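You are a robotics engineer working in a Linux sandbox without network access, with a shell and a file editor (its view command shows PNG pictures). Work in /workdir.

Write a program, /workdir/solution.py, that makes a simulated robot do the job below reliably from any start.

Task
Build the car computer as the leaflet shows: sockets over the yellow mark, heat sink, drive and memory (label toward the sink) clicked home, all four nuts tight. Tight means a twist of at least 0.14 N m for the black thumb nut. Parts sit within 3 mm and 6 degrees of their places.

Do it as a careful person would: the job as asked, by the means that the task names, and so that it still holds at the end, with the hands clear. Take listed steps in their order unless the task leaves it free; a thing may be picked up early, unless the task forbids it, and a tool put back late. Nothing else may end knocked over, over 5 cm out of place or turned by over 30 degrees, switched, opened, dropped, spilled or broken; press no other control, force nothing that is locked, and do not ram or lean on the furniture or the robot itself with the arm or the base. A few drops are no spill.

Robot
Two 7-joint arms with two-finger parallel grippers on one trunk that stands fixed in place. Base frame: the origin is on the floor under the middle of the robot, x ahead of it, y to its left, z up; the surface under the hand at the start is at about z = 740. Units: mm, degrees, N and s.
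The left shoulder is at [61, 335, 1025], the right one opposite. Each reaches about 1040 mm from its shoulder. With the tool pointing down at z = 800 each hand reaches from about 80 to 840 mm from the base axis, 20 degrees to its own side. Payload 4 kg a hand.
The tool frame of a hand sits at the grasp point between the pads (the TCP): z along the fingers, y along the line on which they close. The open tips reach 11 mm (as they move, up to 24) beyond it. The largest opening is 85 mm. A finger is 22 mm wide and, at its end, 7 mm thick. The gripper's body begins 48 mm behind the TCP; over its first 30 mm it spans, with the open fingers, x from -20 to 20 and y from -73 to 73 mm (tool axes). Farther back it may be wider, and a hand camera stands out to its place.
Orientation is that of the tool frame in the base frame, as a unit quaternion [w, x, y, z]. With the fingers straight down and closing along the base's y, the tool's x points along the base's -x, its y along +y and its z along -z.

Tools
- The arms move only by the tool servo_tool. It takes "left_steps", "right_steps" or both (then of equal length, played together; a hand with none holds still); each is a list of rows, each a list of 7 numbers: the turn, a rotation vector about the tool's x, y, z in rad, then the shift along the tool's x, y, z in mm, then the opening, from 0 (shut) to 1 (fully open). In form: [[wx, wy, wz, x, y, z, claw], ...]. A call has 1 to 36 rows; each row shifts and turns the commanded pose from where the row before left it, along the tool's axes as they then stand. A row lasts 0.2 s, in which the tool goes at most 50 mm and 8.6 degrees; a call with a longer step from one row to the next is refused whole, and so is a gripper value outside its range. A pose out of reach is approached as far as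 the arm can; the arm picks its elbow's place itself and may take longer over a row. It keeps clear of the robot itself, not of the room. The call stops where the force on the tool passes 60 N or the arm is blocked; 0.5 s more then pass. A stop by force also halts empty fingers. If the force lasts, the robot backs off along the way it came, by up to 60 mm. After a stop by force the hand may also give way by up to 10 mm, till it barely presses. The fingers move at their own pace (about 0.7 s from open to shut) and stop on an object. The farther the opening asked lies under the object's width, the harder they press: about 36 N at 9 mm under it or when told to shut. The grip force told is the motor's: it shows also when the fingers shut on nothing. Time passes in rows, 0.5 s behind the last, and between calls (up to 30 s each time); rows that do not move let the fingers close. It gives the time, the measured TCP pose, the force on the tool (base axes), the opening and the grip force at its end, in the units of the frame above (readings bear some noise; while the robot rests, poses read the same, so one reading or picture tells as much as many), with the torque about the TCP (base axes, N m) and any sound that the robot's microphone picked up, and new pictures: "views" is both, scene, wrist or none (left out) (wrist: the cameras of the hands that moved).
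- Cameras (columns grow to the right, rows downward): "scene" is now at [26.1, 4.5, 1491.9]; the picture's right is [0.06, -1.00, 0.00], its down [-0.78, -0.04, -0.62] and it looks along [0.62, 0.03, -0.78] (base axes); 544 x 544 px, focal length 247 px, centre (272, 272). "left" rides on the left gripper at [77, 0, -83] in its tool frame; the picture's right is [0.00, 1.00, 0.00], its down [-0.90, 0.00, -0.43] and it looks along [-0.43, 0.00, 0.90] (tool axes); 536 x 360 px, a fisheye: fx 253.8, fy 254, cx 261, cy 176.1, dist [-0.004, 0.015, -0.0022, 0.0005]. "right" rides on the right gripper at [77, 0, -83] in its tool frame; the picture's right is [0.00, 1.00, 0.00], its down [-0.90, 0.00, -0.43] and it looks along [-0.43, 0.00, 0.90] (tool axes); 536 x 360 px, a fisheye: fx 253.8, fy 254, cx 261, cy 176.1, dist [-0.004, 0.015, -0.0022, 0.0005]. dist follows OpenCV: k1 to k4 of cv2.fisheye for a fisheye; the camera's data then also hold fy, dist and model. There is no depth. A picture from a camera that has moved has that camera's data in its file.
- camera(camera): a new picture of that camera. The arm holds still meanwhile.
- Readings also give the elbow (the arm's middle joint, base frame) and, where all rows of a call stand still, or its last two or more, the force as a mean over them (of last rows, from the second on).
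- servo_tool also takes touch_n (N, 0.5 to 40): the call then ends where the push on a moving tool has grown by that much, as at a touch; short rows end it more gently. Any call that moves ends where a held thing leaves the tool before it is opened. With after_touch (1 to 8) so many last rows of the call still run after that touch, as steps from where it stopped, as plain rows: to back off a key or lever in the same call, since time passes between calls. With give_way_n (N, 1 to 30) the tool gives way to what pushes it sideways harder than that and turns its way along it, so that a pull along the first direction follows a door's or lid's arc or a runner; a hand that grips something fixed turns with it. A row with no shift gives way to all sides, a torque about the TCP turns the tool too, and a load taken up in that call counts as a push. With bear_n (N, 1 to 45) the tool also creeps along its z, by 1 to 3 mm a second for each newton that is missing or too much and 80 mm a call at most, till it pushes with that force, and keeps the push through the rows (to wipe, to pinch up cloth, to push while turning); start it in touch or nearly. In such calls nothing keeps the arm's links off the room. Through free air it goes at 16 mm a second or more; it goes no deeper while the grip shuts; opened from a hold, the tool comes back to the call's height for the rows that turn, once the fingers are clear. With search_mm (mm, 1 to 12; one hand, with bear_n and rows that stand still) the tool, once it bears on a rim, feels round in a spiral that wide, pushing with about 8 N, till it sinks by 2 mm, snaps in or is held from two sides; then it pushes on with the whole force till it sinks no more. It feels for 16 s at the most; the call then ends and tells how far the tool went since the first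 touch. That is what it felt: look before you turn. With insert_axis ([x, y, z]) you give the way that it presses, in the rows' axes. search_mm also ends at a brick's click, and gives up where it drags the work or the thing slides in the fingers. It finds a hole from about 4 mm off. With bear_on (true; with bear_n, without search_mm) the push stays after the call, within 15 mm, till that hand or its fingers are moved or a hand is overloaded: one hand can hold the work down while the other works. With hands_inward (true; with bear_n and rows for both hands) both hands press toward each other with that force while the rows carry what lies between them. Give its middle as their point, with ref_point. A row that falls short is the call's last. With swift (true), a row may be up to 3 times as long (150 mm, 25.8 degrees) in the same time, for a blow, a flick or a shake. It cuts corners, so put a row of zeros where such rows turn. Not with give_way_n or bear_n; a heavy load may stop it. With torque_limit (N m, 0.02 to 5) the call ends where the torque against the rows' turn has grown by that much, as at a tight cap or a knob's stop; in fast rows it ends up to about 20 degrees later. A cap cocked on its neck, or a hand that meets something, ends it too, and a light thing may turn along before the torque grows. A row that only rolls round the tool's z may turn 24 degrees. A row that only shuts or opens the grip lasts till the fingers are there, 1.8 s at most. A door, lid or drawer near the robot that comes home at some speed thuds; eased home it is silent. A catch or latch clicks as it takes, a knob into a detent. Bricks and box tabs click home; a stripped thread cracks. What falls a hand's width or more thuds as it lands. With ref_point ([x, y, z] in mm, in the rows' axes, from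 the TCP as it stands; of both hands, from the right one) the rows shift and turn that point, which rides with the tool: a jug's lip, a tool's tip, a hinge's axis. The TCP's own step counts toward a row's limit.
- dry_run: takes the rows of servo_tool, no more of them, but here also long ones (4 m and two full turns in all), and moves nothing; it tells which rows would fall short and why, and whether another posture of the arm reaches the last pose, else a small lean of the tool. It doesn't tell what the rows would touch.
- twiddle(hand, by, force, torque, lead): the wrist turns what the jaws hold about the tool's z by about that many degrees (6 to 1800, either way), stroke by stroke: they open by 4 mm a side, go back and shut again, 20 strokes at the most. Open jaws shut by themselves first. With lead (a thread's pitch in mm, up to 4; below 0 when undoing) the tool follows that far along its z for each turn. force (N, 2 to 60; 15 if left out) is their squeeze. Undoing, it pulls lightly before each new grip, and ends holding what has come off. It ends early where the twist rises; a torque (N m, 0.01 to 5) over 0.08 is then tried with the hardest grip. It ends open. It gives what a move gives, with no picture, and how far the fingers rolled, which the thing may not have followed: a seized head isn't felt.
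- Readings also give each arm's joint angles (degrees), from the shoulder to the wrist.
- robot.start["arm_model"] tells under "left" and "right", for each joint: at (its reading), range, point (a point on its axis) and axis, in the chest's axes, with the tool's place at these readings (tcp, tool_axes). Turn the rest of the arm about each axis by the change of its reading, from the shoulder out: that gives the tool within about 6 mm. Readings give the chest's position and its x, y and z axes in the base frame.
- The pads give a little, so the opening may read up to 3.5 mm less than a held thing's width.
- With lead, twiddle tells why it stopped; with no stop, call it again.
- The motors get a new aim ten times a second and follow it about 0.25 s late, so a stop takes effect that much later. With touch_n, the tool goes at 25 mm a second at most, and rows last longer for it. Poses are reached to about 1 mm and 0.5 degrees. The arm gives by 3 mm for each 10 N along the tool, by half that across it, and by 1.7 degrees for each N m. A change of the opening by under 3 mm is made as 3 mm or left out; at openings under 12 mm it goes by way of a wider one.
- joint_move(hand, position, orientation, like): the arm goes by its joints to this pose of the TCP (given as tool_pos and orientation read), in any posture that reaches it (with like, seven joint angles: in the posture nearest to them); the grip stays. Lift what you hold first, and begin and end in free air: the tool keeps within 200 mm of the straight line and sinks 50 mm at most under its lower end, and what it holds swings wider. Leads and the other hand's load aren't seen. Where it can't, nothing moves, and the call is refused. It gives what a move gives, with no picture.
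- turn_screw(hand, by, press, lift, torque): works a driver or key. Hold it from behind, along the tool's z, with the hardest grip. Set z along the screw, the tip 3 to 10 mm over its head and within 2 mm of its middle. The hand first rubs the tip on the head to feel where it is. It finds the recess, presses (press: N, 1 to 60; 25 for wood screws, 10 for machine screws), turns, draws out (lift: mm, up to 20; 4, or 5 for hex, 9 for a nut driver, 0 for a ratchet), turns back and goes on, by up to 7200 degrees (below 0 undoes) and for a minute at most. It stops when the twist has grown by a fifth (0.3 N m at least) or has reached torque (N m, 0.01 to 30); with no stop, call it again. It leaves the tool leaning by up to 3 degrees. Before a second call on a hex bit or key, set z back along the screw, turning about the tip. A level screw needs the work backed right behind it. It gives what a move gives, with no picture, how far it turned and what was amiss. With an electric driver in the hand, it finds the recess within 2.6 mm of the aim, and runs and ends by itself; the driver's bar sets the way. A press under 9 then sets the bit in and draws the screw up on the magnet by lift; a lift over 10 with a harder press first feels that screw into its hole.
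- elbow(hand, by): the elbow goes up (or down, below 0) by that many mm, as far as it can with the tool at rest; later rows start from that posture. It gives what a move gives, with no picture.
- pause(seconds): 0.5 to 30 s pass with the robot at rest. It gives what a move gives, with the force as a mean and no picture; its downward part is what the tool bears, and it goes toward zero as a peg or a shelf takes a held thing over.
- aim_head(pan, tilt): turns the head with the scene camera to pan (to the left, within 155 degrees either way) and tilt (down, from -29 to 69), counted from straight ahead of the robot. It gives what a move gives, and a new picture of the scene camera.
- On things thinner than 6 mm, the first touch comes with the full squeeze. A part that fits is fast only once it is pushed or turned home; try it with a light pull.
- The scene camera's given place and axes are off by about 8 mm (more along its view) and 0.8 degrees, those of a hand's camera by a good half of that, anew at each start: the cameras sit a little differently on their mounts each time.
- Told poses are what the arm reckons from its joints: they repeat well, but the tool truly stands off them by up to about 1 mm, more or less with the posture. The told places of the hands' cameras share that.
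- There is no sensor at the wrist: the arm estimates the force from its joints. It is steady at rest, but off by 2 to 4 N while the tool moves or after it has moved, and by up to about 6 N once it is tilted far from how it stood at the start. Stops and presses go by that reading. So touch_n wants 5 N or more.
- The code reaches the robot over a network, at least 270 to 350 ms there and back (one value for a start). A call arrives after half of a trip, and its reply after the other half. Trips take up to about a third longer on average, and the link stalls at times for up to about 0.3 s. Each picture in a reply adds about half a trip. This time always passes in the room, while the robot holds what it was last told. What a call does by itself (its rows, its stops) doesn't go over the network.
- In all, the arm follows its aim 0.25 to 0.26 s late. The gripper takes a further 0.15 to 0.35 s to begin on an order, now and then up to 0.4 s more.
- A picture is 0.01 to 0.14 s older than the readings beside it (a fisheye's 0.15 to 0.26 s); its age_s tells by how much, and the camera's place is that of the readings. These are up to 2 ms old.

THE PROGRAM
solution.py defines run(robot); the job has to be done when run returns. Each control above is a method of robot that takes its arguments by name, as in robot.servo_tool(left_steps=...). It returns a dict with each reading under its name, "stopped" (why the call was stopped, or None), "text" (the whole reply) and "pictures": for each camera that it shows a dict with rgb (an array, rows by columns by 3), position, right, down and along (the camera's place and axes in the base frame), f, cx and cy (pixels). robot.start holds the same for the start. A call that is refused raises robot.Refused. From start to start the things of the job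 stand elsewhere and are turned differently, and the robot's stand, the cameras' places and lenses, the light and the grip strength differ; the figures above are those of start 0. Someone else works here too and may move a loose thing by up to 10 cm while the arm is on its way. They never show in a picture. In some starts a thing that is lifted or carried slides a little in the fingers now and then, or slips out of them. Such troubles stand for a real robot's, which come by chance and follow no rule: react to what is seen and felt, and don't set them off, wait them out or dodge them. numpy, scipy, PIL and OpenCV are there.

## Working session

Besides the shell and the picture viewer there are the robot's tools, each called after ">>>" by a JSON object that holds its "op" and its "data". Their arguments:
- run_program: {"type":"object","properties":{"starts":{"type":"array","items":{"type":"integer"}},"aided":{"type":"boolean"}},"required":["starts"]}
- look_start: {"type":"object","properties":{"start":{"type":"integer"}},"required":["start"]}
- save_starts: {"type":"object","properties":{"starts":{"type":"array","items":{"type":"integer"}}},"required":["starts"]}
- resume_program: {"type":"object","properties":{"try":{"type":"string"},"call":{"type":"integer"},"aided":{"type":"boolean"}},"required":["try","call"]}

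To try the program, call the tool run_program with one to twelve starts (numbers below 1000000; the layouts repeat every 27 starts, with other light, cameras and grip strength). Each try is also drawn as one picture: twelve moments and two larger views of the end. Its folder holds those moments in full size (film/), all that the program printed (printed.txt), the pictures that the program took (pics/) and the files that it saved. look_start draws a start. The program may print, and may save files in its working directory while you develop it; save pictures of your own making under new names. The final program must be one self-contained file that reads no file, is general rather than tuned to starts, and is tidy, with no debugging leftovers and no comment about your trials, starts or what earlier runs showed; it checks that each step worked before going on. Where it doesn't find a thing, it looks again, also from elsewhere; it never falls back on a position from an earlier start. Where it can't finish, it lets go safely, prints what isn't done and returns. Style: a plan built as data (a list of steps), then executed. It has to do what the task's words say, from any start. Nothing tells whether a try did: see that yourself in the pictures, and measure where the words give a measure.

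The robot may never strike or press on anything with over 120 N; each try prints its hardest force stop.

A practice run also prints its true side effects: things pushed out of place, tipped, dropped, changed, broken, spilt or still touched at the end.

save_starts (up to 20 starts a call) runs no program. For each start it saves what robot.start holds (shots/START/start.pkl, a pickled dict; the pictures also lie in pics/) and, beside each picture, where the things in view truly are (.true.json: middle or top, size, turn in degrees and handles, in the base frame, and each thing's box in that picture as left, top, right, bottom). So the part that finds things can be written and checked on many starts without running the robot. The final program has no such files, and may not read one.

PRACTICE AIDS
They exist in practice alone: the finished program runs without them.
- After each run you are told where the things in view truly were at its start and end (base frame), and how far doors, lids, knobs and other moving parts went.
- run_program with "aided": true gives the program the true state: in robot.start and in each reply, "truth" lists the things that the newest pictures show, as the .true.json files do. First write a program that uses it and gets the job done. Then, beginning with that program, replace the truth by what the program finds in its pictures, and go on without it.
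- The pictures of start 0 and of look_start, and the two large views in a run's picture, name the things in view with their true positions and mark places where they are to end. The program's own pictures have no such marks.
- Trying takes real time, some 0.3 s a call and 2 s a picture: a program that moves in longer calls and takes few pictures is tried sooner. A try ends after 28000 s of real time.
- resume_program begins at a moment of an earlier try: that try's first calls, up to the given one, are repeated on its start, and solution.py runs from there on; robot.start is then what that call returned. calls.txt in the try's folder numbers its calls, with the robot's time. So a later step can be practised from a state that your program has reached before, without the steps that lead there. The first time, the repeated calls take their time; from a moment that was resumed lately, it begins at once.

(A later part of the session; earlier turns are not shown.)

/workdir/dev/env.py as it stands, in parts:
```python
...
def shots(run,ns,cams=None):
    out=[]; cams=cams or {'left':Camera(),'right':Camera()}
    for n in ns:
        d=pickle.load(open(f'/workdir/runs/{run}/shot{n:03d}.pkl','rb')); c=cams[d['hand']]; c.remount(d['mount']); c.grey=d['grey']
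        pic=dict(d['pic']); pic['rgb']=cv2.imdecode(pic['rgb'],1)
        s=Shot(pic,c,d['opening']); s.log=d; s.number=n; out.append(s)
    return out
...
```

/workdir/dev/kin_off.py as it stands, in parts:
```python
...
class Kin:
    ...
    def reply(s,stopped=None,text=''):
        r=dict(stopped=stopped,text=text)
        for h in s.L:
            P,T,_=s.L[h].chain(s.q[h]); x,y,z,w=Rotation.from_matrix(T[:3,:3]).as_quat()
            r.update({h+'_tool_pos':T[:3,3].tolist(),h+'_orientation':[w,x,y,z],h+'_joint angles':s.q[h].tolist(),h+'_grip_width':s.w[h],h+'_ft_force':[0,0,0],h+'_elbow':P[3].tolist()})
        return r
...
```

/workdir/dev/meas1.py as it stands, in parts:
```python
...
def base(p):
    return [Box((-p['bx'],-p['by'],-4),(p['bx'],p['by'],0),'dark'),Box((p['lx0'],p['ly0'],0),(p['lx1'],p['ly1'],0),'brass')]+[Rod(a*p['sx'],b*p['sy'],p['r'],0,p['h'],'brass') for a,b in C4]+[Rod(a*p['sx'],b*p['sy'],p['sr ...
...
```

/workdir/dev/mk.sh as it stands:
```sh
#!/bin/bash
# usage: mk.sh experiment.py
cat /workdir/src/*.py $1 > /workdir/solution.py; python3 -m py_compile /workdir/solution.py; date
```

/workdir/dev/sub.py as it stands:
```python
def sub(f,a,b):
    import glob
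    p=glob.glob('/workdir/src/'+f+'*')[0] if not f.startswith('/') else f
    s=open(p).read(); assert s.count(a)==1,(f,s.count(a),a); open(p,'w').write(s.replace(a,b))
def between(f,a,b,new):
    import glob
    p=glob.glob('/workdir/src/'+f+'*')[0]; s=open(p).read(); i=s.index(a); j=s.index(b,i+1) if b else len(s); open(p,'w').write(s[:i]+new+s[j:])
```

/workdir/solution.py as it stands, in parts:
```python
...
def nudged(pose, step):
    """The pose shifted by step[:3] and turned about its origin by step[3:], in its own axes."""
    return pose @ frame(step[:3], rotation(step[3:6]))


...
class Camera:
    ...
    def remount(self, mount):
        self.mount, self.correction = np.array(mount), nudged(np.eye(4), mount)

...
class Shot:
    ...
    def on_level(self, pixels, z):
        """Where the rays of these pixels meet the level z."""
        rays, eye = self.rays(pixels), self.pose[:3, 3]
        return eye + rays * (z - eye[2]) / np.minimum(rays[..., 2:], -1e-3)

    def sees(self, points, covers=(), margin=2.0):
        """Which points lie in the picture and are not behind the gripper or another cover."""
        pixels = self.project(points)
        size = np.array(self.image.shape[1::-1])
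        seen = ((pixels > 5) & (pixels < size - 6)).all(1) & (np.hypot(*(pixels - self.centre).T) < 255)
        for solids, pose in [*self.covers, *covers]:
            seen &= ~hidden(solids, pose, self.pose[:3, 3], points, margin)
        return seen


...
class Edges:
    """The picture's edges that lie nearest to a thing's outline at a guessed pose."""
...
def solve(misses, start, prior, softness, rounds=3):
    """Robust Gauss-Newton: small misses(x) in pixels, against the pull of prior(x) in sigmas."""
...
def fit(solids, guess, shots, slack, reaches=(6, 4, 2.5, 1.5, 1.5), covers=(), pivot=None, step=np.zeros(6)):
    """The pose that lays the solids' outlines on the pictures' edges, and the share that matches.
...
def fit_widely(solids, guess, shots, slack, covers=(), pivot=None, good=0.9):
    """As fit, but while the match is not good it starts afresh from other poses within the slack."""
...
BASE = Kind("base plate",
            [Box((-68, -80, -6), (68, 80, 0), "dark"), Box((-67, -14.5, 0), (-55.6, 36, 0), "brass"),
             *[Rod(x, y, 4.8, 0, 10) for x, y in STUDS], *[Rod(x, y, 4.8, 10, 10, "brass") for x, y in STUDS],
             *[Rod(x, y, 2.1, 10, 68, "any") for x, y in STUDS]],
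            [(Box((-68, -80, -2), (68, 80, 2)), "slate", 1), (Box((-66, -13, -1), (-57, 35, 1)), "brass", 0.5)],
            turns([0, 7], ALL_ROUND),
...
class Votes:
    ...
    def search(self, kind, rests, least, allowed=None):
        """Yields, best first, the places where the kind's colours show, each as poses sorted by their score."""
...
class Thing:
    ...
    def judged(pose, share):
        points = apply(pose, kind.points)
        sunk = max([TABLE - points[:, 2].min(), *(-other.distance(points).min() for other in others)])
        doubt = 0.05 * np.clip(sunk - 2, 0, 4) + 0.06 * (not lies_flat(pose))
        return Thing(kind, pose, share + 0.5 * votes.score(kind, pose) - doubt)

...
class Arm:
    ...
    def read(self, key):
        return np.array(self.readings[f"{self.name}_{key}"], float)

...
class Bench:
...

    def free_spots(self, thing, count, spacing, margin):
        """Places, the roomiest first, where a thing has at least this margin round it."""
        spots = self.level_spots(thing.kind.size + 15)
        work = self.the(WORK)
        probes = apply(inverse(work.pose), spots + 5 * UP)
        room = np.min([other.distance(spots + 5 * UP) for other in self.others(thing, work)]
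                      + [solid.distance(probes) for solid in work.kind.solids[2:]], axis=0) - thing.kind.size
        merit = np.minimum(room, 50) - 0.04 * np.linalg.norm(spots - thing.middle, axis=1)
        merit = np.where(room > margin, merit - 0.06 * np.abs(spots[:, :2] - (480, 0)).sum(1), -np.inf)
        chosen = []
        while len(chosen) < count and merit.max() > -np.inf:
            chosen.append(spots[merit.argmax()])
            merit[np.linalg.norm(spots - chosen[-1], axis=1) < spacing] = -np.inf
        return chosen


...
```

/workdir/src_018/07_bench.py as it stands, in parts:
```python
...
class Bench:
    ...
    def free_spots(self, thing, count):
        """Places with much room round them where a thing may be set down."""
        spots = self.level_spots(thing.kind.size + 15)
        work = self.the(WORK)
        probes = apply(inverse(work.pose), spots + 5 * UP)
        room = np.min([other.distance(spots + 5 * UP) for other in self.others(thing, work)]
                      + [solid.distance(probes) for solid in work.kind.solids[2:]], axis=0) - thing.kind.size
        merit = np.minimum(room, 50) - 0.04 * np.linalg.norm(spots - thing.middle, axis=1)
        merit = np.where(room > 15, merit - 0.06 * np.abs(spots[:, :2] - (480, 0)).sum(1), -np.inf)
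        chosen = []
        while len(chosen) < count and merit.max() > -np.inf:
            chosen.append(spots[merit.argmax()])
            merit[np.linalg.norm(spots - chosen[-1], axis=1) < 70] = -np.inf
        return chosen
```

```bash
cd /workdir && cat src/08_planner.py
```

```text
# ---------------------------------------------------------------- planning grasps

# Taking `thing`, whose pose or one of its twins is `start`, with a grasp and setting it down at `goal`.
Way = namedtuple("Way", "cost arm thing grasp start goal")
SLACK_OPEN, SLACK_RELEASE = 12, 9


def pinches(thing):
    """Upright grasps of all depths across each of the thing's axes that lies about level."""
    axes = [axis for axis in thing.pose[:3, :3].T if abs(axis[2]) < 0.5]
    for axis, side, aside, floor in itertools.product(axes, (90, -90), (0, 5, -5, 10, -10, 15, -15), range(18)):
        ground = flat(*thing.middle[:2], thing.points[:, 2].min(), heading(axis) + side)
        points = apply(inverse(ground), thing.points)
        pinched = points[(np.abs(points[:, 0] - aside) < 8) & (points[:, 2] > floor + 1.2)]
        if len(pinched) > 3 and 0.93 * np.ptp(points[:, 1]) < np.ptp(pinched[:, 1]) < 72:
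            at = (aside, (pinched[:, 1].min() + pinched[:, 1].max()) / 2, pinched[:, 2].mean())
            grasp = Grasp(at, round(np.ptp(pinched[:, 1])), 0, 0, floor + 0.2, cost=abs(aside) + 8 * floor, dip=1)
            grasp.pose, grasp.pinch = inverse(thing.pose) @ ground @ (grasp.pose, grasp.pinch)
            yield grasp


class Planner:
    def __init__(self, bench, arms):
        self.bench, self.arms = bench, arms

    def strains(self, arm, kind, grasps, poses):
        """For each grasp and pose of a part: the tool's pose and its strain, infinite where it meets the ground."""
        tools = poses[None] @ np.array([grasp.pose for grasp in grasps])[:, None]
        strain = arm.strain(tools)
        ground = np.minimum((poses[:, 2, :3] @ kind.points.T).min(1) + poses[:, 2, 3], TABLE + 12)
        for grasp, row, tool in zip(grasps, strain, tools):
            p = np.flatnonzero(np.isfinite(row))
            lowest = (tool[p, 2, :3] @ hand_body(grasp.width).corners.T).min(1) + tool[p, 2, 3]
            row[p[lowest < ground[p] - 0.1]] = np.inf
        return tools, strain

    def crowding(self, tool, opening, thing):
        """What the nearness of other things to the hand costs; it is lifted by what heights may be off."""
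        room = self.bench.room(hand_body(opening), raised(tool, 1.5), self.bench.others(thing), 6)
        return 4 * (6 - room) if room > 0.2 else np.inf

    def best_way(self, thing, source, grasps, goals, onward=0.0):
        """The cheapest way to take the thing from source to one of the goals, each with its onward cost; or None."""
        starts, goals = source @ thing.kind.twins, np.array(goals)

        def cheapest(tools, strains, opening, limit):
            best = limit, None
            for k in np.argsort(strains):
                if strains[k] >= best[0]:
                    break
                cost = strains[k] + self.crowding(tools[k], opening, thing)
                best = (cost, k) if cost < best[0] else best
            return best

        options, best = [], Way(np.inf, *[None] * 5)
        for arm in self.arms:
            (picks, taking), (places, setting) = (self.strains(arm, thing.kind, grasps, poses)
                                                  for poses in (starts, goals))
            setting += onward
            options += [(grasp.cost + taking[g].min() + setting[g].min(), arm, grasp,
                         (picks[g], taking[g]), (places[g], setting[g])) for g, grasp in enumerate(grasps)]
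        for least, arm, grasp, pick, place in sorted(options, key=lambda option: option[0]):
            if least >= best.cost - 1:
                break
            limit = best.cost - grasp.cost
            taking, s = cheapest(*pick, grasp.width + SLACK_OPEN, limit - place[1].min())
            if s is not None:
                setting, g = cheapest(*place, grasp.width + SLACK_RELEASE, limit - taking)
                if g is not None:
                    best = Way(grasp.cost + taking + setting, arm, thing, grasp, starts[s], goals[g])
        return best if best.arm else None

    def outlook(self, kind, grasps, starts, twins, goals, onward=0.0):
        """For each start, what it would cost to take a part from there to one of the goals, given room."""
        starts, costs = (starts[:, None] @ twins).reshape(-1, 4, 4), np.array([[grasp.cost] for grasp in grasps])
        totals = [costs + self.strains(arm, kind, grasps, starts)[1]
                  + (self.strains(arm, kind, grasps, goals)[1] + onward).min(1, keepdims=True) for arm in self.arms]
        return np.min(totals, axis=(0, 1)).reshape(-1, len(twins)).min(1)

    def direct(self, thing, source, seat):
        return self.best_way(thing, source, thing.kind.grasps, self.bench.place(seat) @ thing.kind.twins)

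    def detour(self, thing, source, grasps, goals, onward, carry_on):
        """The cheapest way to a goal from which carry_on finds a further way; or None."""
        for _ in range(16):
            way = self.best_way(thing, source, grasps, goals, onward)
            if not way or carry_on(way.goal):
                return way
            onward = np.where(np.abs(goals - way.goal).max((1, 2)) < 0.6, np.inf, onward)
        return None

    def stopover(self, thing, seat, spots):
        """A way to set the thing upright, or else on its side, from where it can be taken on; or None."""
        kind = thing.kind
        upright, lying = (np.array([kind.resting(turn, spot) for spot in spots for turn in spun(rotations, 30)])
                          for rotations in (UPRIGHT, kind.sides))
        if kind.holder:
            upright = self.bench.place(kind.holder) @ spins(180)
        last = self.outlook(kind, kind.grasps, upright, kind.twins, self.bench.place(seat) @ kind.twins) / 2

        def set_upright(source):
            return self.detour(thing, source, [*kind.grasps, *kind.tipping], upright, last,
                               lambda goal: self.direct(thing, goal, seat))

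        way = set_upright(thing.pose)
        if way or not len(lying):
            return way
        onward = self.outlook(kind, kind.tipping, lying, kind.twins[abs(kind.twins[:, 0, 0]) > 0.999], upright, last)
        return self.detour(thing, thing.pose, kind.tipping, lying, onward, set_upright)

    def way_out(self, thing, spots):
        """A way to lift the thing just as it lies, out of a tight or uneven place, to a free spot; or None."""
        goals = [thing.kind.resting(turn, spot) for spot in spots for turn in spun([thing.pose[:3, :3]], 45)]
        return self.best_way(thing, thing.pose, list(pinches(thing)), goals)

    def route(self, thing, seat):
        """The thing's next move, and whether it ends at the seat."""
        way = self.direct(thing, thing.pose, seat)
        if way:
            return way, True
        spots = self.bench.free_spots(thing, 20, 70, 15)
        for k in range(0, len(spots), 5):
            way = way or self.stopover(thing, seat, spots[k:k + 5])
        way = way or (spots and self.way_out(thing, spots))
        if not way:
            raise Trouble(f"the fingers cannot get at the {thing.kind.name}")
        return way, False

    def shortfall(self, bases):
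        """For each pose of the base plate, how much reach is lacking for the work on it."""
        lack = np.zeros(len(bases))
        for step in PLAN:
            if step.kind in (DRIVE, CARD, SPACER):
                above = bases[:, :3, :] @ (*step.seat.pose[:2, 3], step.seat.entry + 70, 1)
                tools = np.array([tool_pose(at, 0) for at in above])
                arms = [arm for arm in self.arms if step.kind is SPACER
                        or any(arm.spare(tool_pose(part.middle, 0)) > 0 for part in self.bench.loose(step.kind))]
                lack = np.maximum(lack, np.min([25 - arm.spare(tools) for arm in arms or self.arms], axis=0))
        return lack

    def sites(self):
        """The poses that suit the base plate better than its own, best first."""
        base, work = self.bench.the(BASE), self.bench.the(WORK)
        poses = np.array([base.pose, *(BASE.resting(work.pose[:3, :3], spot)
                                       for spot in self.bench.level_spots(np.array([68, 80])))])
        costs = self.shortfall(poses) ** 2 / 4 + 0.25 * np.linalg.norm(poses[:, :3, 3] - base.pose[:3, 3], axis=1)
        costs[1:] += 25 + 20 * (poses[1:, 2, 3] < TABLE + 12)
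        for thing in self.bench.others(base):
            points = thing.points[::2] if thing is not work else thing.points[work.kind.points[:, 2] > 1][::3]
            local = (points[:, :2] - poses[:, None, :2, 3]) @ poses[:, :2, :2]
            room = np.linalg.norm(np.maximum(np.abs(local) - (68, 80), 0), axis=2).min(1)
            costs[1:] += np.where(room[1:] > 6, np.maximum(20 - room[1:], 0), np.inf)
        if tilt_of(base.pose) > 1.5 or abs(heading(base.pose[:3, 0])) > 45:
            costs[0] = np.inf
        return [poses[k] for k in np.argsort(costs) if costs[k] < costs[0]]

    def low_path(self, way):
        """Tool poses that carry the base plate, level and just above all in its way, to over its goal."""
        arm, start = way.arm, way.thing.pose
        yaws = [arm.yaw(pose @ way.grasp.pose) for pose in (start, way.goal)]
        turn = yaws[1] - yaws[0] + wrap(heading(way.goal[:3, 0]) - heading(start[:3, 0]) - yaws[1] + yaws[0])
        shares = np.linspace(0, 1, 3 + int(abs(turn) / 8 + gap(start, way.goal)[0] / 15))
        for height in range(20, 110, 10):
            poses = [flat(*(start + share * (way.goal - start))[:2, 3], way.goal[2, 3] + height,
                          heading(start[:3, 0]) + share * turn) for share in shares]
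            if all(self.bench.room(BASE, raised(pose, -12), self.bench.others(way.thing), 6) > 5 for pose in poses):
                break
        return [arm.within_reach(pose @ inverse(arm.held))
                for pose in (raised(start, poses[0][2, 3] - start[2, 3]), *poses)]
```

```bash
cd /workdir && cat src/09_job.py
```

```text
# ---------------------------------------------------------------- doing the work

NUT_TORQUE, THREAD_PITCH = 0.25, 0.7

# Views as (yaw from the wrist's middle, pitch, roll).
CLOSE_VIEWS = ((-40, -4, 0), (40, -4, 0))
FURTHER_VIEWS = ((-105, -15, 0), (0, 12, 0), (105, -15, 0))
CALIBRATION_VIEWS = ((130, -15, 0), (70, -10, 0), (30, 0, 20), (0, 0, 0), (-30, 0, -20), (-70, -10, 0), (-130, -15, 0))


class Job:
    def __init__(self, robot):
        readings = dict(robot.start)
        self.arms = [Arm(robot, name, readings) for name in ("left", "right")]
        self.bench = Bench()
        self.planner = Planner(self.bench, self.arms)
        self.attempt = 0  # how often the present step has been tried before
        self.origin = None  # where the thing last taken lay
        self.rolled = 0.0  # how far the present nut has been turned

    # ---- getting about and looking

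    def travel(self, arm, goal):
        """Goes up, over and down to the goal, with the other arm out of the way."""
        for other in self.arms:
            if other is not arm:
                self.park(other)
        try:
            self.hop(arm, goal)
        except Blocked:
            arm.shunned.append(goal)
            raise

    def hop(self, arm, goal):
        ends = (arm.pose, goal)
        height = max(pose[2, 3] + ROOF - arm.lowest(pose) for pose in ends)
        vias = [arm.within_reach(raised(pose, height - pose[2, 3])) for pose in ends if pose[2, 3] < height - 4]
        arm.fly(*vias, goal, speed=30 if arm.load else 45)

    def park(self, arm):
        if math.dist(arm.pose[:3, 3], arm.rest[:3, 3]) > 20:
            self.hop(arm, arm.rest)

    def nearest_arm(self, point):
        return min(self.arms, key=lambda arm: math.dist(arm.shoulder, point))

    def view(self, arm, target, angles, distance):
        """A picture of the target from as near as is safe, leaning as the reach and the walls ask."""
        bearing = heading(target - arm.shoulder)
        yaw = bearing + 180 + angles[0] + 12 * (0, 1, -1)[self.attempt % 3]
        if not arm.load:
            arm.claw = 85.0
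        for aside, lean in itertools.product((0, 12, 24, 36), (0, 8, 16, 24, 32, 40, -12, -24)):
            over = frame(target, spin((1, 0, 0), -aside) @ spin(spin(UP, bearing)[:, 1], -lean)) @ frame(-target)
            for far in range(distance, 400, 5):
                tool = over @ view_pose(target, far, yaw, *angles[1:])
                if arm.off_walls(tool) and arm.at_ease(tool) and arm.lowest(tool) > ROOF:
                    self.travel(arm, tool)
                    arm.play([arm.aim])
                    return arm.look()
        raise Blocked(f"the {arm.name} camera cannot get a view")

    def views(self, arm, targets, angles, distance=185):
        """Pictures of each target from each angle, leaving out those that the arm cannot get to."""
        shots = []
        for target, angle in itertools.product(targets, angles):
            with contextlib.suppress(Blocked):
                shots.append(self.view(arm, np.array(target, float), angle, distance))
        return shots

    def survey(self):
        shots, places = [], ((420, 300), (570, 300), (720, 300), (720, 80), (570, 80), (420, 80))
        for arm in self.arms:
            own = self.views(arm, [(x, arm.side * y, TABLE) for x, y in places], [(0, 8, 0)], 280)
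            if own:
                arm.camera.balance(own)
            shots += own
        return shots

    def locate(self, arm, thing):
        """Looks closely where a loose thing was; gives it as it lies now, or None."""
        centre, shots = thing.middle, []
        for angles, radius in ((CLOSE_VIEWS, 60), (FURTHER_VIEWS, 130)):
            shots += self.views(arm, [centre], angles)
            if angles is CLOSE_VIEWS and (thing.kind in self.bench.upset or not thing.match):
                continue
            seen = self.bench.refresh(shots, centre, radius, thing.kind)
            near = min(seen, key=lambda new: math.dist(new.middle, centre), default=None)
            if near and math.dist(near.middle, centre) < 40 and (lies_flat(near.pose) or angles is FURTHER_VIEWS):
                return near
        return None

    def measure(self, thing, shots, slack, reaches=(6, 4, 2.5, 1.5, 1.5), least=0.4):
        """Fits a known thing anew to the pictures; tells whether it matched."""
        covers = covers_of(other for other in self.bench.others(thing) if other.kind is not WORK
                           and math.dist(other.middle, thing.middle) < 130)
        pose, share = fit(thing.kind.solids, thing.pose, shots, slack, reaches, covers)
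        if share > least:
            self.bench.update(thing, pose)
        return share > least

    def find_assembly(self, arm, seat):
        """Measures the thing that has this seat; looks round for it if it has gone."""
        thing, shots = self.bench.the(seat.on), []
        for angles in (CLOSE_VIEWS, FURTHER_VIEWS):
            shots += self.views(arm, [thing.middle], angles, 200)
            if shots and self.measure(thing, shots, (4, 4, 0.5, 0.3, 0.3, 4), (9, 6, 4, 2.5, 1.5, 1.5)):
                return shots
        if not shots or not self.bench.find_again(shots):
            raise Trouble("the assembly is not to be seen")
        return shots

    def sits(self, arm, step, proud):
        """Whether new pictures show a part in the step's seat, at most this far above it."""
        shots = self.find_assembly(arm, step.seat)
        for angles in ((), FURTHER_VIEWS):
            shots += self.views(arm, [apply(self.bench.place(step.seat), step.kind.middle)], angles)
            height = self.bench.height_in(step.kind, step.seat, shots)
            if height is not None and -3.5 < height < proud:
                return True
        return False

    # ---- taking and letting go

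    def pick(self, way):
        arm, thing, grasp = way.arm, way.thing, way.grasp
        thing.pose, held = way.start, inverse(grasp.pose)
        depth = tip_reach(grasp.width) - apply(held, thing.kind.points)[:, 2].min()
        arm.claw = float(grasp.width + SLACK_OPEN)
        self.travel(arm, arm.within_reach(backed(thing.pose @ grasp.pose, depth + 12)))
        edge_on = thing.kind is CARD and tilt_of(thing.pose) < 10
        slack, least = ((0.3, 0.1, 0.1, 0.1, 0.1, 0.3), 0.1) if edge_on else ((2, 2, 0.3, 0.3, 0.3, 2), 0.3)
        arm.shunned.append(thing.pose @ grasp.pose)  # unless it goes well
        if not self.measure(thing, [arm.look()], slack, (6, 4, 2.5, 1.5), least):
            raise Trouble(f"the {thing.kind.name} is no longer where it was seen")
        goal = thing.pose @ grasp.pose
        arm.settle(backed(goal, depth + 3))
        if arm.feel(raised(goal, -grasp.dip), 4, 11) > 2.5 + grasp.dip:
            raise Trouble(f"the fingers were held up on the way down to the {thing.kind.name}")
        arm.width = arm.grip(0)
        if not -min(4, grasp.width / 2) < arm.width - grasp.width < 3:
            raise Trouble(f"the fingers did not close on the {thing.kind.name} as they should")
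        arm.held = arm.gripped = frame(-(inverse(goal) @ arm.pose)[:3, 3] * (1, 0, 1)) @ held
        arm.load, self.origin = thing, thing.pose
        arm.shunned.pop()
        arm.move(raised(arm.aim, 14), speed=4)

    def check_hold(self, way, shot):
        """Measures how the part sits in the fingers, unless they hide most of it."""
        arm, kind = way.arm, way.thing.kind
        if way.grasp.width < 10:
            return
        pivot = shot.tool @ inverse(way.grasp.pose) @ way.grasp.pinch
        seen = [fit(kind.solids, raised(shot.tool @ arm.gripped, -slid), [shot], (0.4, 0.2, 2, 0.3, 0.6, 0.4),
                    (5, 3, 1.5, 1.5), pivot=pivot) for slid in (0, 5, 10, 15)]
        pose, share = max(seen, key=lambda trial: trial[1] + 0.25 * (trial is seen[0]))
        if share > 0.3:
            arm.held = inverse(shot.tool) @ pose
            if abs(arm.held[2, 3] - arm.gripped[2, 3]) < 2:  # so little is more likely the picture's error
                arm.held[2, 3] = arm.gripped[2, 3]

    def release(self, arm):
        """Opens the fingers a little and draws them clear."""
        thing, arm.load = arm.load, None
        depth = tip_reach(arm.opening) - apply(arm.held, thing.kind.points)[:, 2].min()
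        arm.grip(arm.opening + SLACK_RELEASE)
        arm.move(arm.within_reach(backed(arm.pose, depth + 8)), speed=10)

    def set_down(self, arm, pose):
        """Lowers the load from just above this pose till it stands, and lets go."""
        goal = pose @ inverse(arm.held)
        arm.settle(raised(goal, 9))
        arm.feel(raised(goal, -1), 2)
        self.release(arm)

    def put_down(self, way):
        arm, holder = way.arm, way.thing.kind.holder
        if holder and tilt_of(way.goal) < 5:
            return self.slide_on(way, holder)
        self.travel(arm, raised(way.goal @ inverse(arm.held), 20))
        self.check_hold(way, arm.look())
        self.set_down(arm, way.goal)

    def recover(self):
        """Leaves both hands empty and clear of the work: what is held goes back where it was taken."""
        for arm in self.arms:
            if arm.load:
                with contextlib.suppress(Trouble):
                    self.hop(arm, raised(self.origin @ inverse(arm.held), 20))
                    self.set_down(arm, self.origin)
            if arm.load:
                arm.feel(raised(arm.aim, TABLE - arm.lowest(arm.aim)), 4)
                self.release(arm)
            if arm.lowest(arm.pose) < ROOF - 5:
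                arm.grip(max(arm.claw, arm.opening + SLACK_RELEASE * (arm.claw < 1)))
                arm.move(arm.within_reach(backed(arm.pose, 40)), speed=10)

    def choose(self, step):
        """The loose part to take next, and the arm for it: first one that fell or is in the way, else the easiest."""
        if not self.bench.loose(step.kind):
            self.bench.take_stock(self.survey())
        things, base = self.bench.loose(step.kind), self.bench.the(BASE)
        if not things and step.kind.holder:  # seen from afar and edge on it is easily missed
            things = [Thing(step.kind, self.bench.place(step.kind.holder))]
        if not things:
            raise Trouble(f"no loose {step.kind.name} is to be seen")
        things = [thing for thing in things if not thing.match or base.covers(thing.middle)] or things
        ways = [self.planner.direct(thing, thing.pose, step.seat) for thing in things if thing.match]
        if any(ways):
            way = min(filter(None, ways), key=lambda way: way.cost - 20 * way.thing.match)
            return way.arm, way.thing
        thing = max(things, key=lambda thing: thing.pose[2, 2] + thing.match)
        return self.nearest_arm(thing.middle), thing

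    def fetch(self, step):
        """Takes a part in the grasp that its seat needs, after setting it upright or nearer if need be."""
        for _ in range(8):
            thing = self.locate(*self.choose(step))
            if not thing:
                continue
            way, final = self.planner.route(thing, step.seat)
            self.pick(way)
            if final:
                return way
            self.put_down(way)
        raise Trouble(f"the {step.kind.name} could not be taken")

    # ---- putting a part in

    def bring(self, way, seat):
        """Carries the part to just above its entry; gives the tool's pose for when it is home."""
        arm, on, twin = way.arm, self.bench.the(seat.on), inverse(self.bench.place(seat)) @ way.goal

        def home():
            return self.bench.place(seat) @ twin @ inverse(arm.held)

        for _ in range(3):
            self.travel(arm, arm.within_reach(raised(home(), max(ROOF - arm.lowest(home()), seat.entry + 6))))
            shot = arm.look()
            self.check_hold(way, shot)
            if self.measure(on, [shot], (2, 2, 0.3, 0.15, 0.15, 1.5), least=0.3):
                break
            self.find_assembly(arm, seat)
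        else:
            raise Trouble(f"the place for the {way.thing.kind.name} is not to be seen")
        arm.feel(raised(home(), seat.entry + 6), 12)
        shot = arm.look()
        self.check_hold(way, shot)
        self.measure(on, [shot], (0.7, 0.7, 0.2, 0.1, 0.1, 0.5), (3, 2, 1.5), 0.3)
        arm.settle(raised(home(), seat.entry + 3))
        return home()

    def enter(self, way, seat, depth):
        """Brings the part and lowers it this far into its entry, feeling round for it if need be."""
        arm = way.arm
        for _ in range(2):
            home = self.bring(way, seat)
            arm.clicked = False
            arm.feel(raised(home, max(seat.entry - 7, -2)), 1.5)
            for search in ({}, {"search_mm": 3}):
                if arm.pose[2, 3] - home[2, 3] + arm.slid > seat.entry - depth and not arm.clicked:
                    arm.press(10, **search)
            if arm.pose[2, 3] - home[2, 3] < seat.entry - depth or arm.clicked:
                return home
            way = way._replace(goal=home @ arm.held)
        raise Trouble(f"the {way.thing.kind.name} would not go in")

    def slide_on(self, way, seat):
        """Lowers a part over the studs, or into its holder."""
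        arm, home = way.arm, self.enter(way, seat, 3.2)
        arm.feel(raised(arm.aim, home[2, 3] - 0.5 - arm.aim[2, 3]), 4)
        for search in ({}, {"search_mm": 2}):
            if arm.pose[2, 3] - home[2, 3] > 4:
                arm.press(8, **search)
        if arm.pose[2, 3] - home[2, 3] > 4 and way.thing.kind is not SPACER:
            raise Trouble(f"the {way.thing.kind.name} sticks on the studs")
        self.release(arm)

    def plug_in(self, way, seat):
        """Sets a part in its socket and pushes it, harder each time, till it clicks."""
        arm = way.arm
        self.enter(way, seat, {SINK: -1.5, DRIVE: 3, CARD: 1.5}[way.thing.kind])
        for force in (20, 28, 36, 45):
            arm.press(force)
            if arm.clicked:
                break
        self.release(arm)

    def set_on(self, way, seat):
        """Sets a nut on the start of its thread."""
        arm, home = way.arm, self.enter(way, seat, 2.4)
        arm.press(5)
        if arm.pose[2, 3] - home[2, 3] + arm.slid < 1.2:
            raise Trouble("the nut went past its stud")
        arm.load, self.rolled = None, 0.0
        arm.grip(arm.opening + SLACK_RELEASE)

    # ---- making it fast

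    def inspect(self, arm, step):
        if not self.sits(arm, step, 4):
            raise Trouble(f"the {step.kind.name} does not sit in its place")

    def stand_over(self, arm, point, opening):
        """Brings the fingers, straight down, to just above a point of the assembly."""
        arm.claw = opening
        tool = tool_pose(point, heading(point - arm.shoulder) + 180)
        self.travel(arm, arm.within_reach(raised(tool, 25)))
        arm.settle(raised(tool, 8))
        return tool

    def push_home(self, arm, step):
        """Presses on top of a part with shut fingers till it clicks, unless it has."""
        if arm.clicked:
            return
        top = apply(self.bench.place(step.seat), (0, 0, step.kind.bounds.high[2] + tip_reach(0)))
        tool = self.stand_over(arm, top + 3 * UP, 0.0)
        arm.feel(raised(tool, -5), 2)
        for force in (25, 35, 45, 45):
            if not arm.clicked:
                arm.press(force)
        arm.move(raised(tool, 15), speed=5)
        if not arm.clicked:
            raise Trouble(f"the {step.kind.name} did not click")

    def tighten(self, arm, step):
        """Turns a nut down till it is tight."""
        home = apply(self.bench.place(step.seat), NUT.grasps[0].pose[:3, 3])
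        if math.dist(arm.pose[:3, 3], home) > 12:
            self.stand_over(arm, home + 10 * UP, 22.0 + SLACK_OPEN)
        for _ in range(8):
            height = max(4.2 - THREAD_PITCH * self.rolled / 360, 0)
            arm.settle(frame(home + height * UP, swing(arm.pose[:3, 2], -UP) @ arm.pose[:3, :3]))
            reply = arm.call("twiddle", hand=arm.name, by=900, lead=THREAD_PITCH, torque=NUT_TORQUE)
            arm.claw = arm.opening
            turned = float(re.search(r"fingers rolled: (-?[\d.]+)", reply["text"]).group(1))
            self.rolled += turned
            if arm.opening < 20:
                raise Trouble("the nut came off its stud")
            if "torque" in (reply["stopped"] or "") and turned < 45:
                break
        else:
            raise Trouble("the nut does not get tight")
        arm.move(raised(arm.pose, 25), speed=10)
        if self.rolled < 1500:
            self.inspect(arm, step)

    # ---- the steps

    def look_round(self, step):
        """Finds the base plate, learns from it how the cameras sit, then finds all the rest."""
        for arm in self.arms:
            arm.untwist()
        shots = self.survey()
        self.bench.take_stock(shots, [BASE], least=0.35)
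        base = self.bench.the(BASE)
        for arm in self.arms:
            arm.walls = self.bench.walls()
        for arm in reversed(self.arms):
            views = self.views(arm, [base.middle], CALIBRATION_VIEWS, 210)
            if len(views) < 4:
                raise Trouble(f"the {arm.name} camera cannot see the base plate from enough sides")
            (base.pose,), share = calibrate([(BASE.solids, base.pose)], views)
            if share < 0.55:
                arm.camera.remount(np.zeros(6))
                raise Trouble(f"the {arm.name} camera's pictures of the base plate do not agree")
        self.bench.refresh(views, base.middle, 20, BASE)
        self.bench.take_stock(shots, known=self.bench.loose(BASE))

    def lay_base(self, step):
        """Moves the base plate, if need be, to where it lies flat, faces the robot and is within reach."""
        for _ in range(4):
            if not self.bench.loose(BASE):
                self.bench.take_stock(self.survey())
            base = self.bench.the(BASE)
            ways = (self.planner.best_way(base, base.pose, BASE.grasps, [site]) for site in self.planner.sites())
            way = next(filter(None, itertools.islice(ways, 25)), None)
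            if way is None:
                break
            try:
                self.pick(way)
                way.arm.move(*self.planner.low_path(way), speed=10, turn=4)
                self.set_down(way.arm, way.goal)
            finally:
                self.recover()
                self.locate(way.arm, base)
        base = self.bench.the(BASE)
        if tilt_of(base.pose) > 2:
            raise Trouble("the base plate does not lie flat")
        base.pose, base.fitted = BASE.grounded(base.pose), True

    def install(self, step):
        """Puts a part in its seat, unless an earlier attempt has left one there, and makes it fast."""
        arm = self.nearest_arm(self.bench.place(step.seat)[:3, 3])
        if self.attempt:
            self.bench.upset.add(step.kind)
        if self.attempt and self.sits(arm, step, 7):
            arm.clicked = False
        else:
            way = self.fetch(step)
            arm = way.arm
            step.put_in(self, way, step.seat)
        step.make_fast(self, arm, step)
        self.bench.count_in(step.kind, step.seat)


Step = namedtuple("Step", "name action kind seat put_in make_fast", defaults=(None,) * 4)
SLIDING, CLICKING, SCREWING = (Job.slide_on, Job.inspect), (Job.plug_in, Job.push_home), (Job.set_on, Job.tighten)
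PLAN = [
    Step("finding the parts", Job.look_round),
    Step("base plate", Job.lay_base),
    Step("main board", Job.install, BOARD, Seat(BASE, frame((0, 0, 11.6)), 58), *SLIDING),
    Step("heat sink", Job.install, SINK, Seat(BOARD, frame((0, 16, 3)), 3), *CLICKING),
    Step("drive", Job.install, DRIVE, Seat(BOARD, frame((0, -33, 2)), 7), *CLICKING),
    Step("memory", Job.install, CARD, Seat(BOARD, frame((40, 0, 1)), 6.5), *CLICKING),
    *[Step(f"spacer {number}", Job.install, SPACER, Seat(BASE, frame((*stud, 11.6)), 56.4), *SLIDING)
      for number, stud in enumerate(STUDS, 1)],
    Step("top plate", Job.install, PLATE, Seat(BASE, frame((0, 0, 59.6)), 11.4), *SLIDING),
    *[Step(f"nut {number}", Job.install, NUT, Seat(PLATE, frame((*stud, 0)), 8.4), *SCREWING)
      for number, stud in enumerate(STUDS, 1)],
]
ATTEMPTS = 6


def carry_out(job, step):
    """Does one step, trying again after trouble; tells whether it got done."""
    for job.attempt in range(ATTEMPTS):
        try:
            step.action(job, step)
            return True
        except Trouble as trouble:
            print(f"{step.name}: {trouble}")
            with contextlib.suppress(Trouble):
                job.recover()
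    return False


def run(robot):
    job = Job(robot)
    undone = list(itertools.dropwhile(lambda step: carry_out(job, step), PLAN))
    for arm in job.arms:
        with contextlib.suppress(Trouble):
            job.park(arm)
    print("Not done: " + ", ".join(step.name for step in undone) if undone else "The computer is built.")
```

```bash
cd /workdir && grep -n "fit_widely\|on_level\|calibrate(" src/*.py dev/hooks.py | head -20; cat dev/sub.py; grep -rh "fingers rolled" tries/023_start52/*.txt 2>/dev/null | head -3; ls; ls tries 2>/dev/null | tail -3
```

```text
src/03_vision.py:64:    def on_level(self, pixels, z):
src/03_vision.py:156:def fit_widely(solids, guess, shots, slack, covers=(), pivot=None, good=0.9):
src/03_vision.py:168:def calibrate(things, shots):
src/05_search.py:255:    best = max(best, judged(*fit_widely(kind.solids, best.pose, shots, slack, covers, good=0.85)),
src/09_job.py:363:            (base.pose,), share = calibrate([(BASE.solids, base.pose)], views)
def sub(f,a,b):
    import glob
    p=glob.glob('/workdir/src/'+f+'*')[0] if not f.startswith('/') else f
    s=open(p).read(); assert s.count(a)==1,(f,s.count(a),a); open(p,'w').write(s.replace(a,b))
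def between(f,a,b,new):
    import glob
    p=glob.glob('/workdir/src/'+f+'*')[0]; s=open(p).read(); i=s.index(a); j=s.index(b,i+1) if b else len(s); open(p,'w').write(s[:i]+new+s[j:])
__pycache__
dev
pics
runs
shots
solution.py
src
src_014
src_018
src_020
src_023
start0
tab.py
v
```

```bash
cd /workdir && ls runs | tail -4; ls runs/023_start52 | head; grep -rhs "fingers rolled" runs/023_start52/*.txt | cut -c1-400 | head -4; cat dev/hooks.py | head -60; cat dev/sum.sh
```

```text
023_start52
023_start58
023_start64
023_start82
calls.txt
film
film.png
log.txt
pics
printed.txt
shot000.pkl
shot001.pkl
shot002.pkl
shot003.pkl
[577|1238]   r twidd 0 by=900 lead=0.7 torque=0.25 [630.3 -26.  849.7] j[ -26.   74. -158.] l1 e1248 F [ 1.1 -0.5  0.6] w32.4  fingers rolled: 890.0
[579|1311]   r twidd 0 by=900 lead=0.7 torque=0.25 [631.  -25.4 846.7] j[ -27.   74. -158.] l1 e1246 F [ 0.4 -2.1 -0.6] w32.4  fingers rolled: 900.0
[581|1361]   r twidd 0 by=900 lead=0.7 torque=0.25 [631.1 -25.3 845.9] j[ -1.  70. -32.] l1 e1260 F [-0.1 -0.1 -0.9] w32.4 the twist at the wrist rose to the torque asked for fingers rolled: 373.0
[583|1375]   r twidd 0 by=900 lead=0.7 torque=0.25 [630.6 -25.5 846.7] j[ -4.  71. -48.] l0 e1260 F [-0.1 -0.3 -0.6] w32.4 the twist at the wrist rose to the torque asked for fingers rolled: 11.0


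# ======== development hooks (not part of the program) ========
import pickle, time, traceback, json
np.set_printoptions(suppress=True, linewidth=200, precision=1)
_D = dict(n=0, shot=0, job=None, truth={}, events=[])
_NAMES={'work board':'grey work board','base plate':'computer base plate','main board':'main board','top plate':'top plate with fan','heat sink':'blue heat sink','memory card':'blue memory card','flash drive':'red flash drive','spacer':'brass spacer','thumb nut':'black thumb nut'}
def _t():
    return _D['job'].arms[0].readings.get('t', 0) if _D['job'] else 0
import builtins
_file = open('log.txt', 'w')
def _log(*a):
    builtins.print(f"[{_D['n']}|{_t():.0f}]", *a, flush=True, file=_file)
def print(*a):
    _log('!!', *a); builtins.print(*[str(x)[-300:] for x in a])
def _p(pose):
    return f"({pose[0,3]:.1f},{pose[1,3]:.1f},{pose[2,3]:.1f} y{heading(pose[:3,0]):.1f} t{tilt_of(pose):.1f})"
def _vs(th):
    T = _D['truth'].get(_NAMES[th.kind.name])
    if not T: return ''
    cs = corners_of(th.kind.solids); c = apply(th.pose, (cs.min(0)+cs.max(0))/2)
    t = min(T, key=lambda t: np.linalg.norm(t['centre'][:2]-c[:2])); d = c-t['centre']
    return f" vs[{d[0]:.0f},{d[1]:.0f},{d[2]:.0f} y{t['yaw']} T{t['tilt']}]"
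def _th(th):
    return f"{th.kind.name}{_p(th.pose)} m{th.match:.2f}{_vs(th)}"
def _wrap(owner, name, after=None, before=None):
    old = getattr(owner, name) if not isinstance(owner, dict) else owner[name]
    def new(*a, **k):
        c = time.process_time()
        if before: before(*a, **k)
        r = old(*a, **k)
        if after: after(r, time.process_time()-c, *a, **k)
        return r
    if isinstance(owner, dict): owner[name] = new
    else: setattr(owner, name, new)
def _init(r, c, job, robot):
    _D['job'] = job; _truth(robot.start)
def _truth(reply):
    if reply.get('truth'):
        by = {}
        for t in reply['truth']:
            if 'centre' in t: by.setdefault(t['name'], []).append(t)
        _D['truth'].update(by)
_wrap(Job, '__init__', _init)
def _call(r, c, arm, control, **k):
    _D['n'] += 1; _truth(r)
    if control == 'camera':
        pic = dict(r['pictures'][arm.name]); _D['pic'] = pic
        return
    opts = {a: b for a, b in k.items() if a not in ('views', 'hand', 'insert_axis', 'like', 'position', 'orientation') and not a.endswith('_steps')}
    heard = [l for l in r['text'].splitlines() if l.startswith(('heard', 'fingers rolled', 'sank', 'search'))]
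    rows = len(k.get(arm.name+'_steps', ()))
    st = (r['stopped'] or '').replace('the force on the tool changed by as much as was asked', 'TOUCH')[:110]
    lean = angle_between(-UP, arm.pose[:3, 2])
    if opts or st or heard or arm.load or arm.read('elbow')[2] < 1150 or arm.lowest(arm.pose) < ROOF-1 or _D.get('all'):
        _log(f"  {arm.name[0]} {control[:5]} {rows}", *(f"{a}={b}" for a, b in opts.items()), arm.pose[:3, 3], f"j{arm.read('joint angles')[4:].round()} l{lean:.0f} e{arm.read('elbow')[2]:.0f} F", arm.read('ft_force'), f"w{arm.opening:.1f}", st, *heard)
    if 'search_mm' in k or (st and 'TOUCH' not in st and control != 'twiddle'): _log('     TEXT', arm.read('joint angles'), [l for l in r['text'].splitlines() if not l.startswith(('left_', 'right_', 'chest', 'head', 't:', 'stopped'))])
_wrap(Arm, 'call', _call)
def _look(shot, c, arm):
    pic = _D['pic']; shot.number = _D['shot']; _D['shot'] += 1
#!/bin/bash
# summary of a run's logs
for d in /workdir/runs/$1*; do echo "## $(basename $d)"; grep -E '!!|FAILED|END|find_again| False |elbow|left the tool|blocked|force on' $d/log.txt | cut -c1-${2:-170}; done
```

```bash
cd /workdir && cp -r src src_pre024 && cat > /tmp/e.py <<'EOF'
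exec(open('/workdir/dev/sub.py').read())
between('03', '    def on_level(', '    def sees(', '')
between('03', 'def fit_widely(', None, '''def fit_widely(solids, guess, shots, slack, covers):
    """As fit, but while the match is not good it starts afresh from other poses within the slack."""
    best = fit(solids, guess, shots, slack, (4, 2.5, 1.5, 1.5), covers)
    for step in np.random.default_rng(2).normal(0, 0.8, (16, 6)) * slack:
        if best[1] >= 0.85:
            break
        other = fit(solids, guess, shots, slack, (4, 2.5, 1.5, 1.5), covers, step=step)
        if other[1] > best[1] + 0.03:
            best = other
    return best


def calibrate(solids, pose, shots):
    """Refines a camera's mount together with the pose of a thing; gives that pose and the share that matches."""
    camera, slack = shots[0].camera, np.r_[4, 4, 4, 0.5, 0.5, 0.5, np.full(6, 50.0)]
    for reach in (12, 9, 6, 4, 3, 2, 1.5, 1.5):
        edges = [Edges(shot, solids, pose, reach) for shot in shots]

        def misses(x):
            camera.remount(x[:6])
            return np.concatenate([e.misses(nudged(pose, x[6:])) for e in edges])

        x = solve(misses, np.r_[camera.mount, np.zeros(6)], lambda x: x / slack, reach / 3)
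        share = (np.abs(misses(x)) < 0.9).sum() / max(sum(e.expected for e in edges), 25)
        pose = nudged(pose, x[6:])
    return pose, share


''')
sub('05', '''    best = max(best, judged(*fit_widely(kind.solids, best.pose, shots, slack, covers, good=0.85)),
               key=lambda thing: thing.match)
''', '''    best = max(best, judged(*fit_widely(kind.solids, best.pose, shots, slack, covers)), key=lambda thing: thing.match)
''')
sub('09', '(base.pose,), share = calibrate([(BASE.solids, base.pose)], views)', 'base.pose, share = calibrate(BASE.solids, base.pose, views)')
sub('09', '''            turned = float(re.search(r"fingers rolled: (-?[\\d.]+)", reply["text"]).group(1))
''', '''            turned = sum(map(float, re.findall(r"fingers rolled: (-?[\\d.]+)", reply["text"])[:1]))
''')
sub('07', '''    def free_spots(self, thing, count, spacing, margin):
        """Places, the roomiest first, where a thing has at least this margin round it."""
''', '''    def free_spots(self, thing):
        """Up to twenty places well apart, the roomiest first, where a thing has room round it."""
''')
sub('07', 'np.where(room > margin, merit', 'np.where(room > 15, merit')
sub('07', 'while len(chosen) < count and', 'while len(chosen) < 20 and')
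sub('07', 'axis=1) < spacing] = -np.inf', 'axis=1) < 70] = -np.inf')
sub('08', 'self.bench.free_spots(thing, 20, 70, 15)', 'self.bench.free_spots(thing)')
EOF
python3 /tmp/e.py; grep -n "calibrate\|free_spots\|on_level\|fit_widely" dev/*.py | cut -c1-220; dev/mk.sh; awk 'length>120' solution.py; python3 -m pyflakes solution.py 2>&1 | head
```

```text
dev/cal_off.py:15:        t0=time.time(); (p,),q=calibrate([(BASE.solids,g)],C); m=C[0].camera.mount
dev/hooks.py:83:_wrap(globals(), 'calibrate', lambda r, c, things, shots: _log(f"calibrate #{_nums(shots)} share {r[1]:.2f} cpu {c:.0f}", np.array2string(shots[0].camera.mount, precision=2), _p(r[0][0])))
dev/hooks.py:91:        return planner.way_out(thing, planner.bench.free_spots(thing, 20, 70, 15)), False
dev/kin_fall.py:6:            th=job.bench.loose(K)[0]; th.pose=K.resting(spin(UP,50*n)@ON_FACES[n%2],job.bench.free_spots(th,1,70,15)[0]); r.j6=99; r.minlim=999; r.swings=0
dev/kin_off.py:52:    globals()['calibrate']=lambda things,shots: ([things[0][1]],1.)
dev/util.py:36:    (pose,),q=calibrate(A.mount,[(solids,guess)],S)
dev/util.py:38:    print('calibrated',A.name,A.mount.round(2),ps(pose),q)
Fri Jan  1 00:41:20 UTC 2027
python3.13: No module named pyflakes
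```

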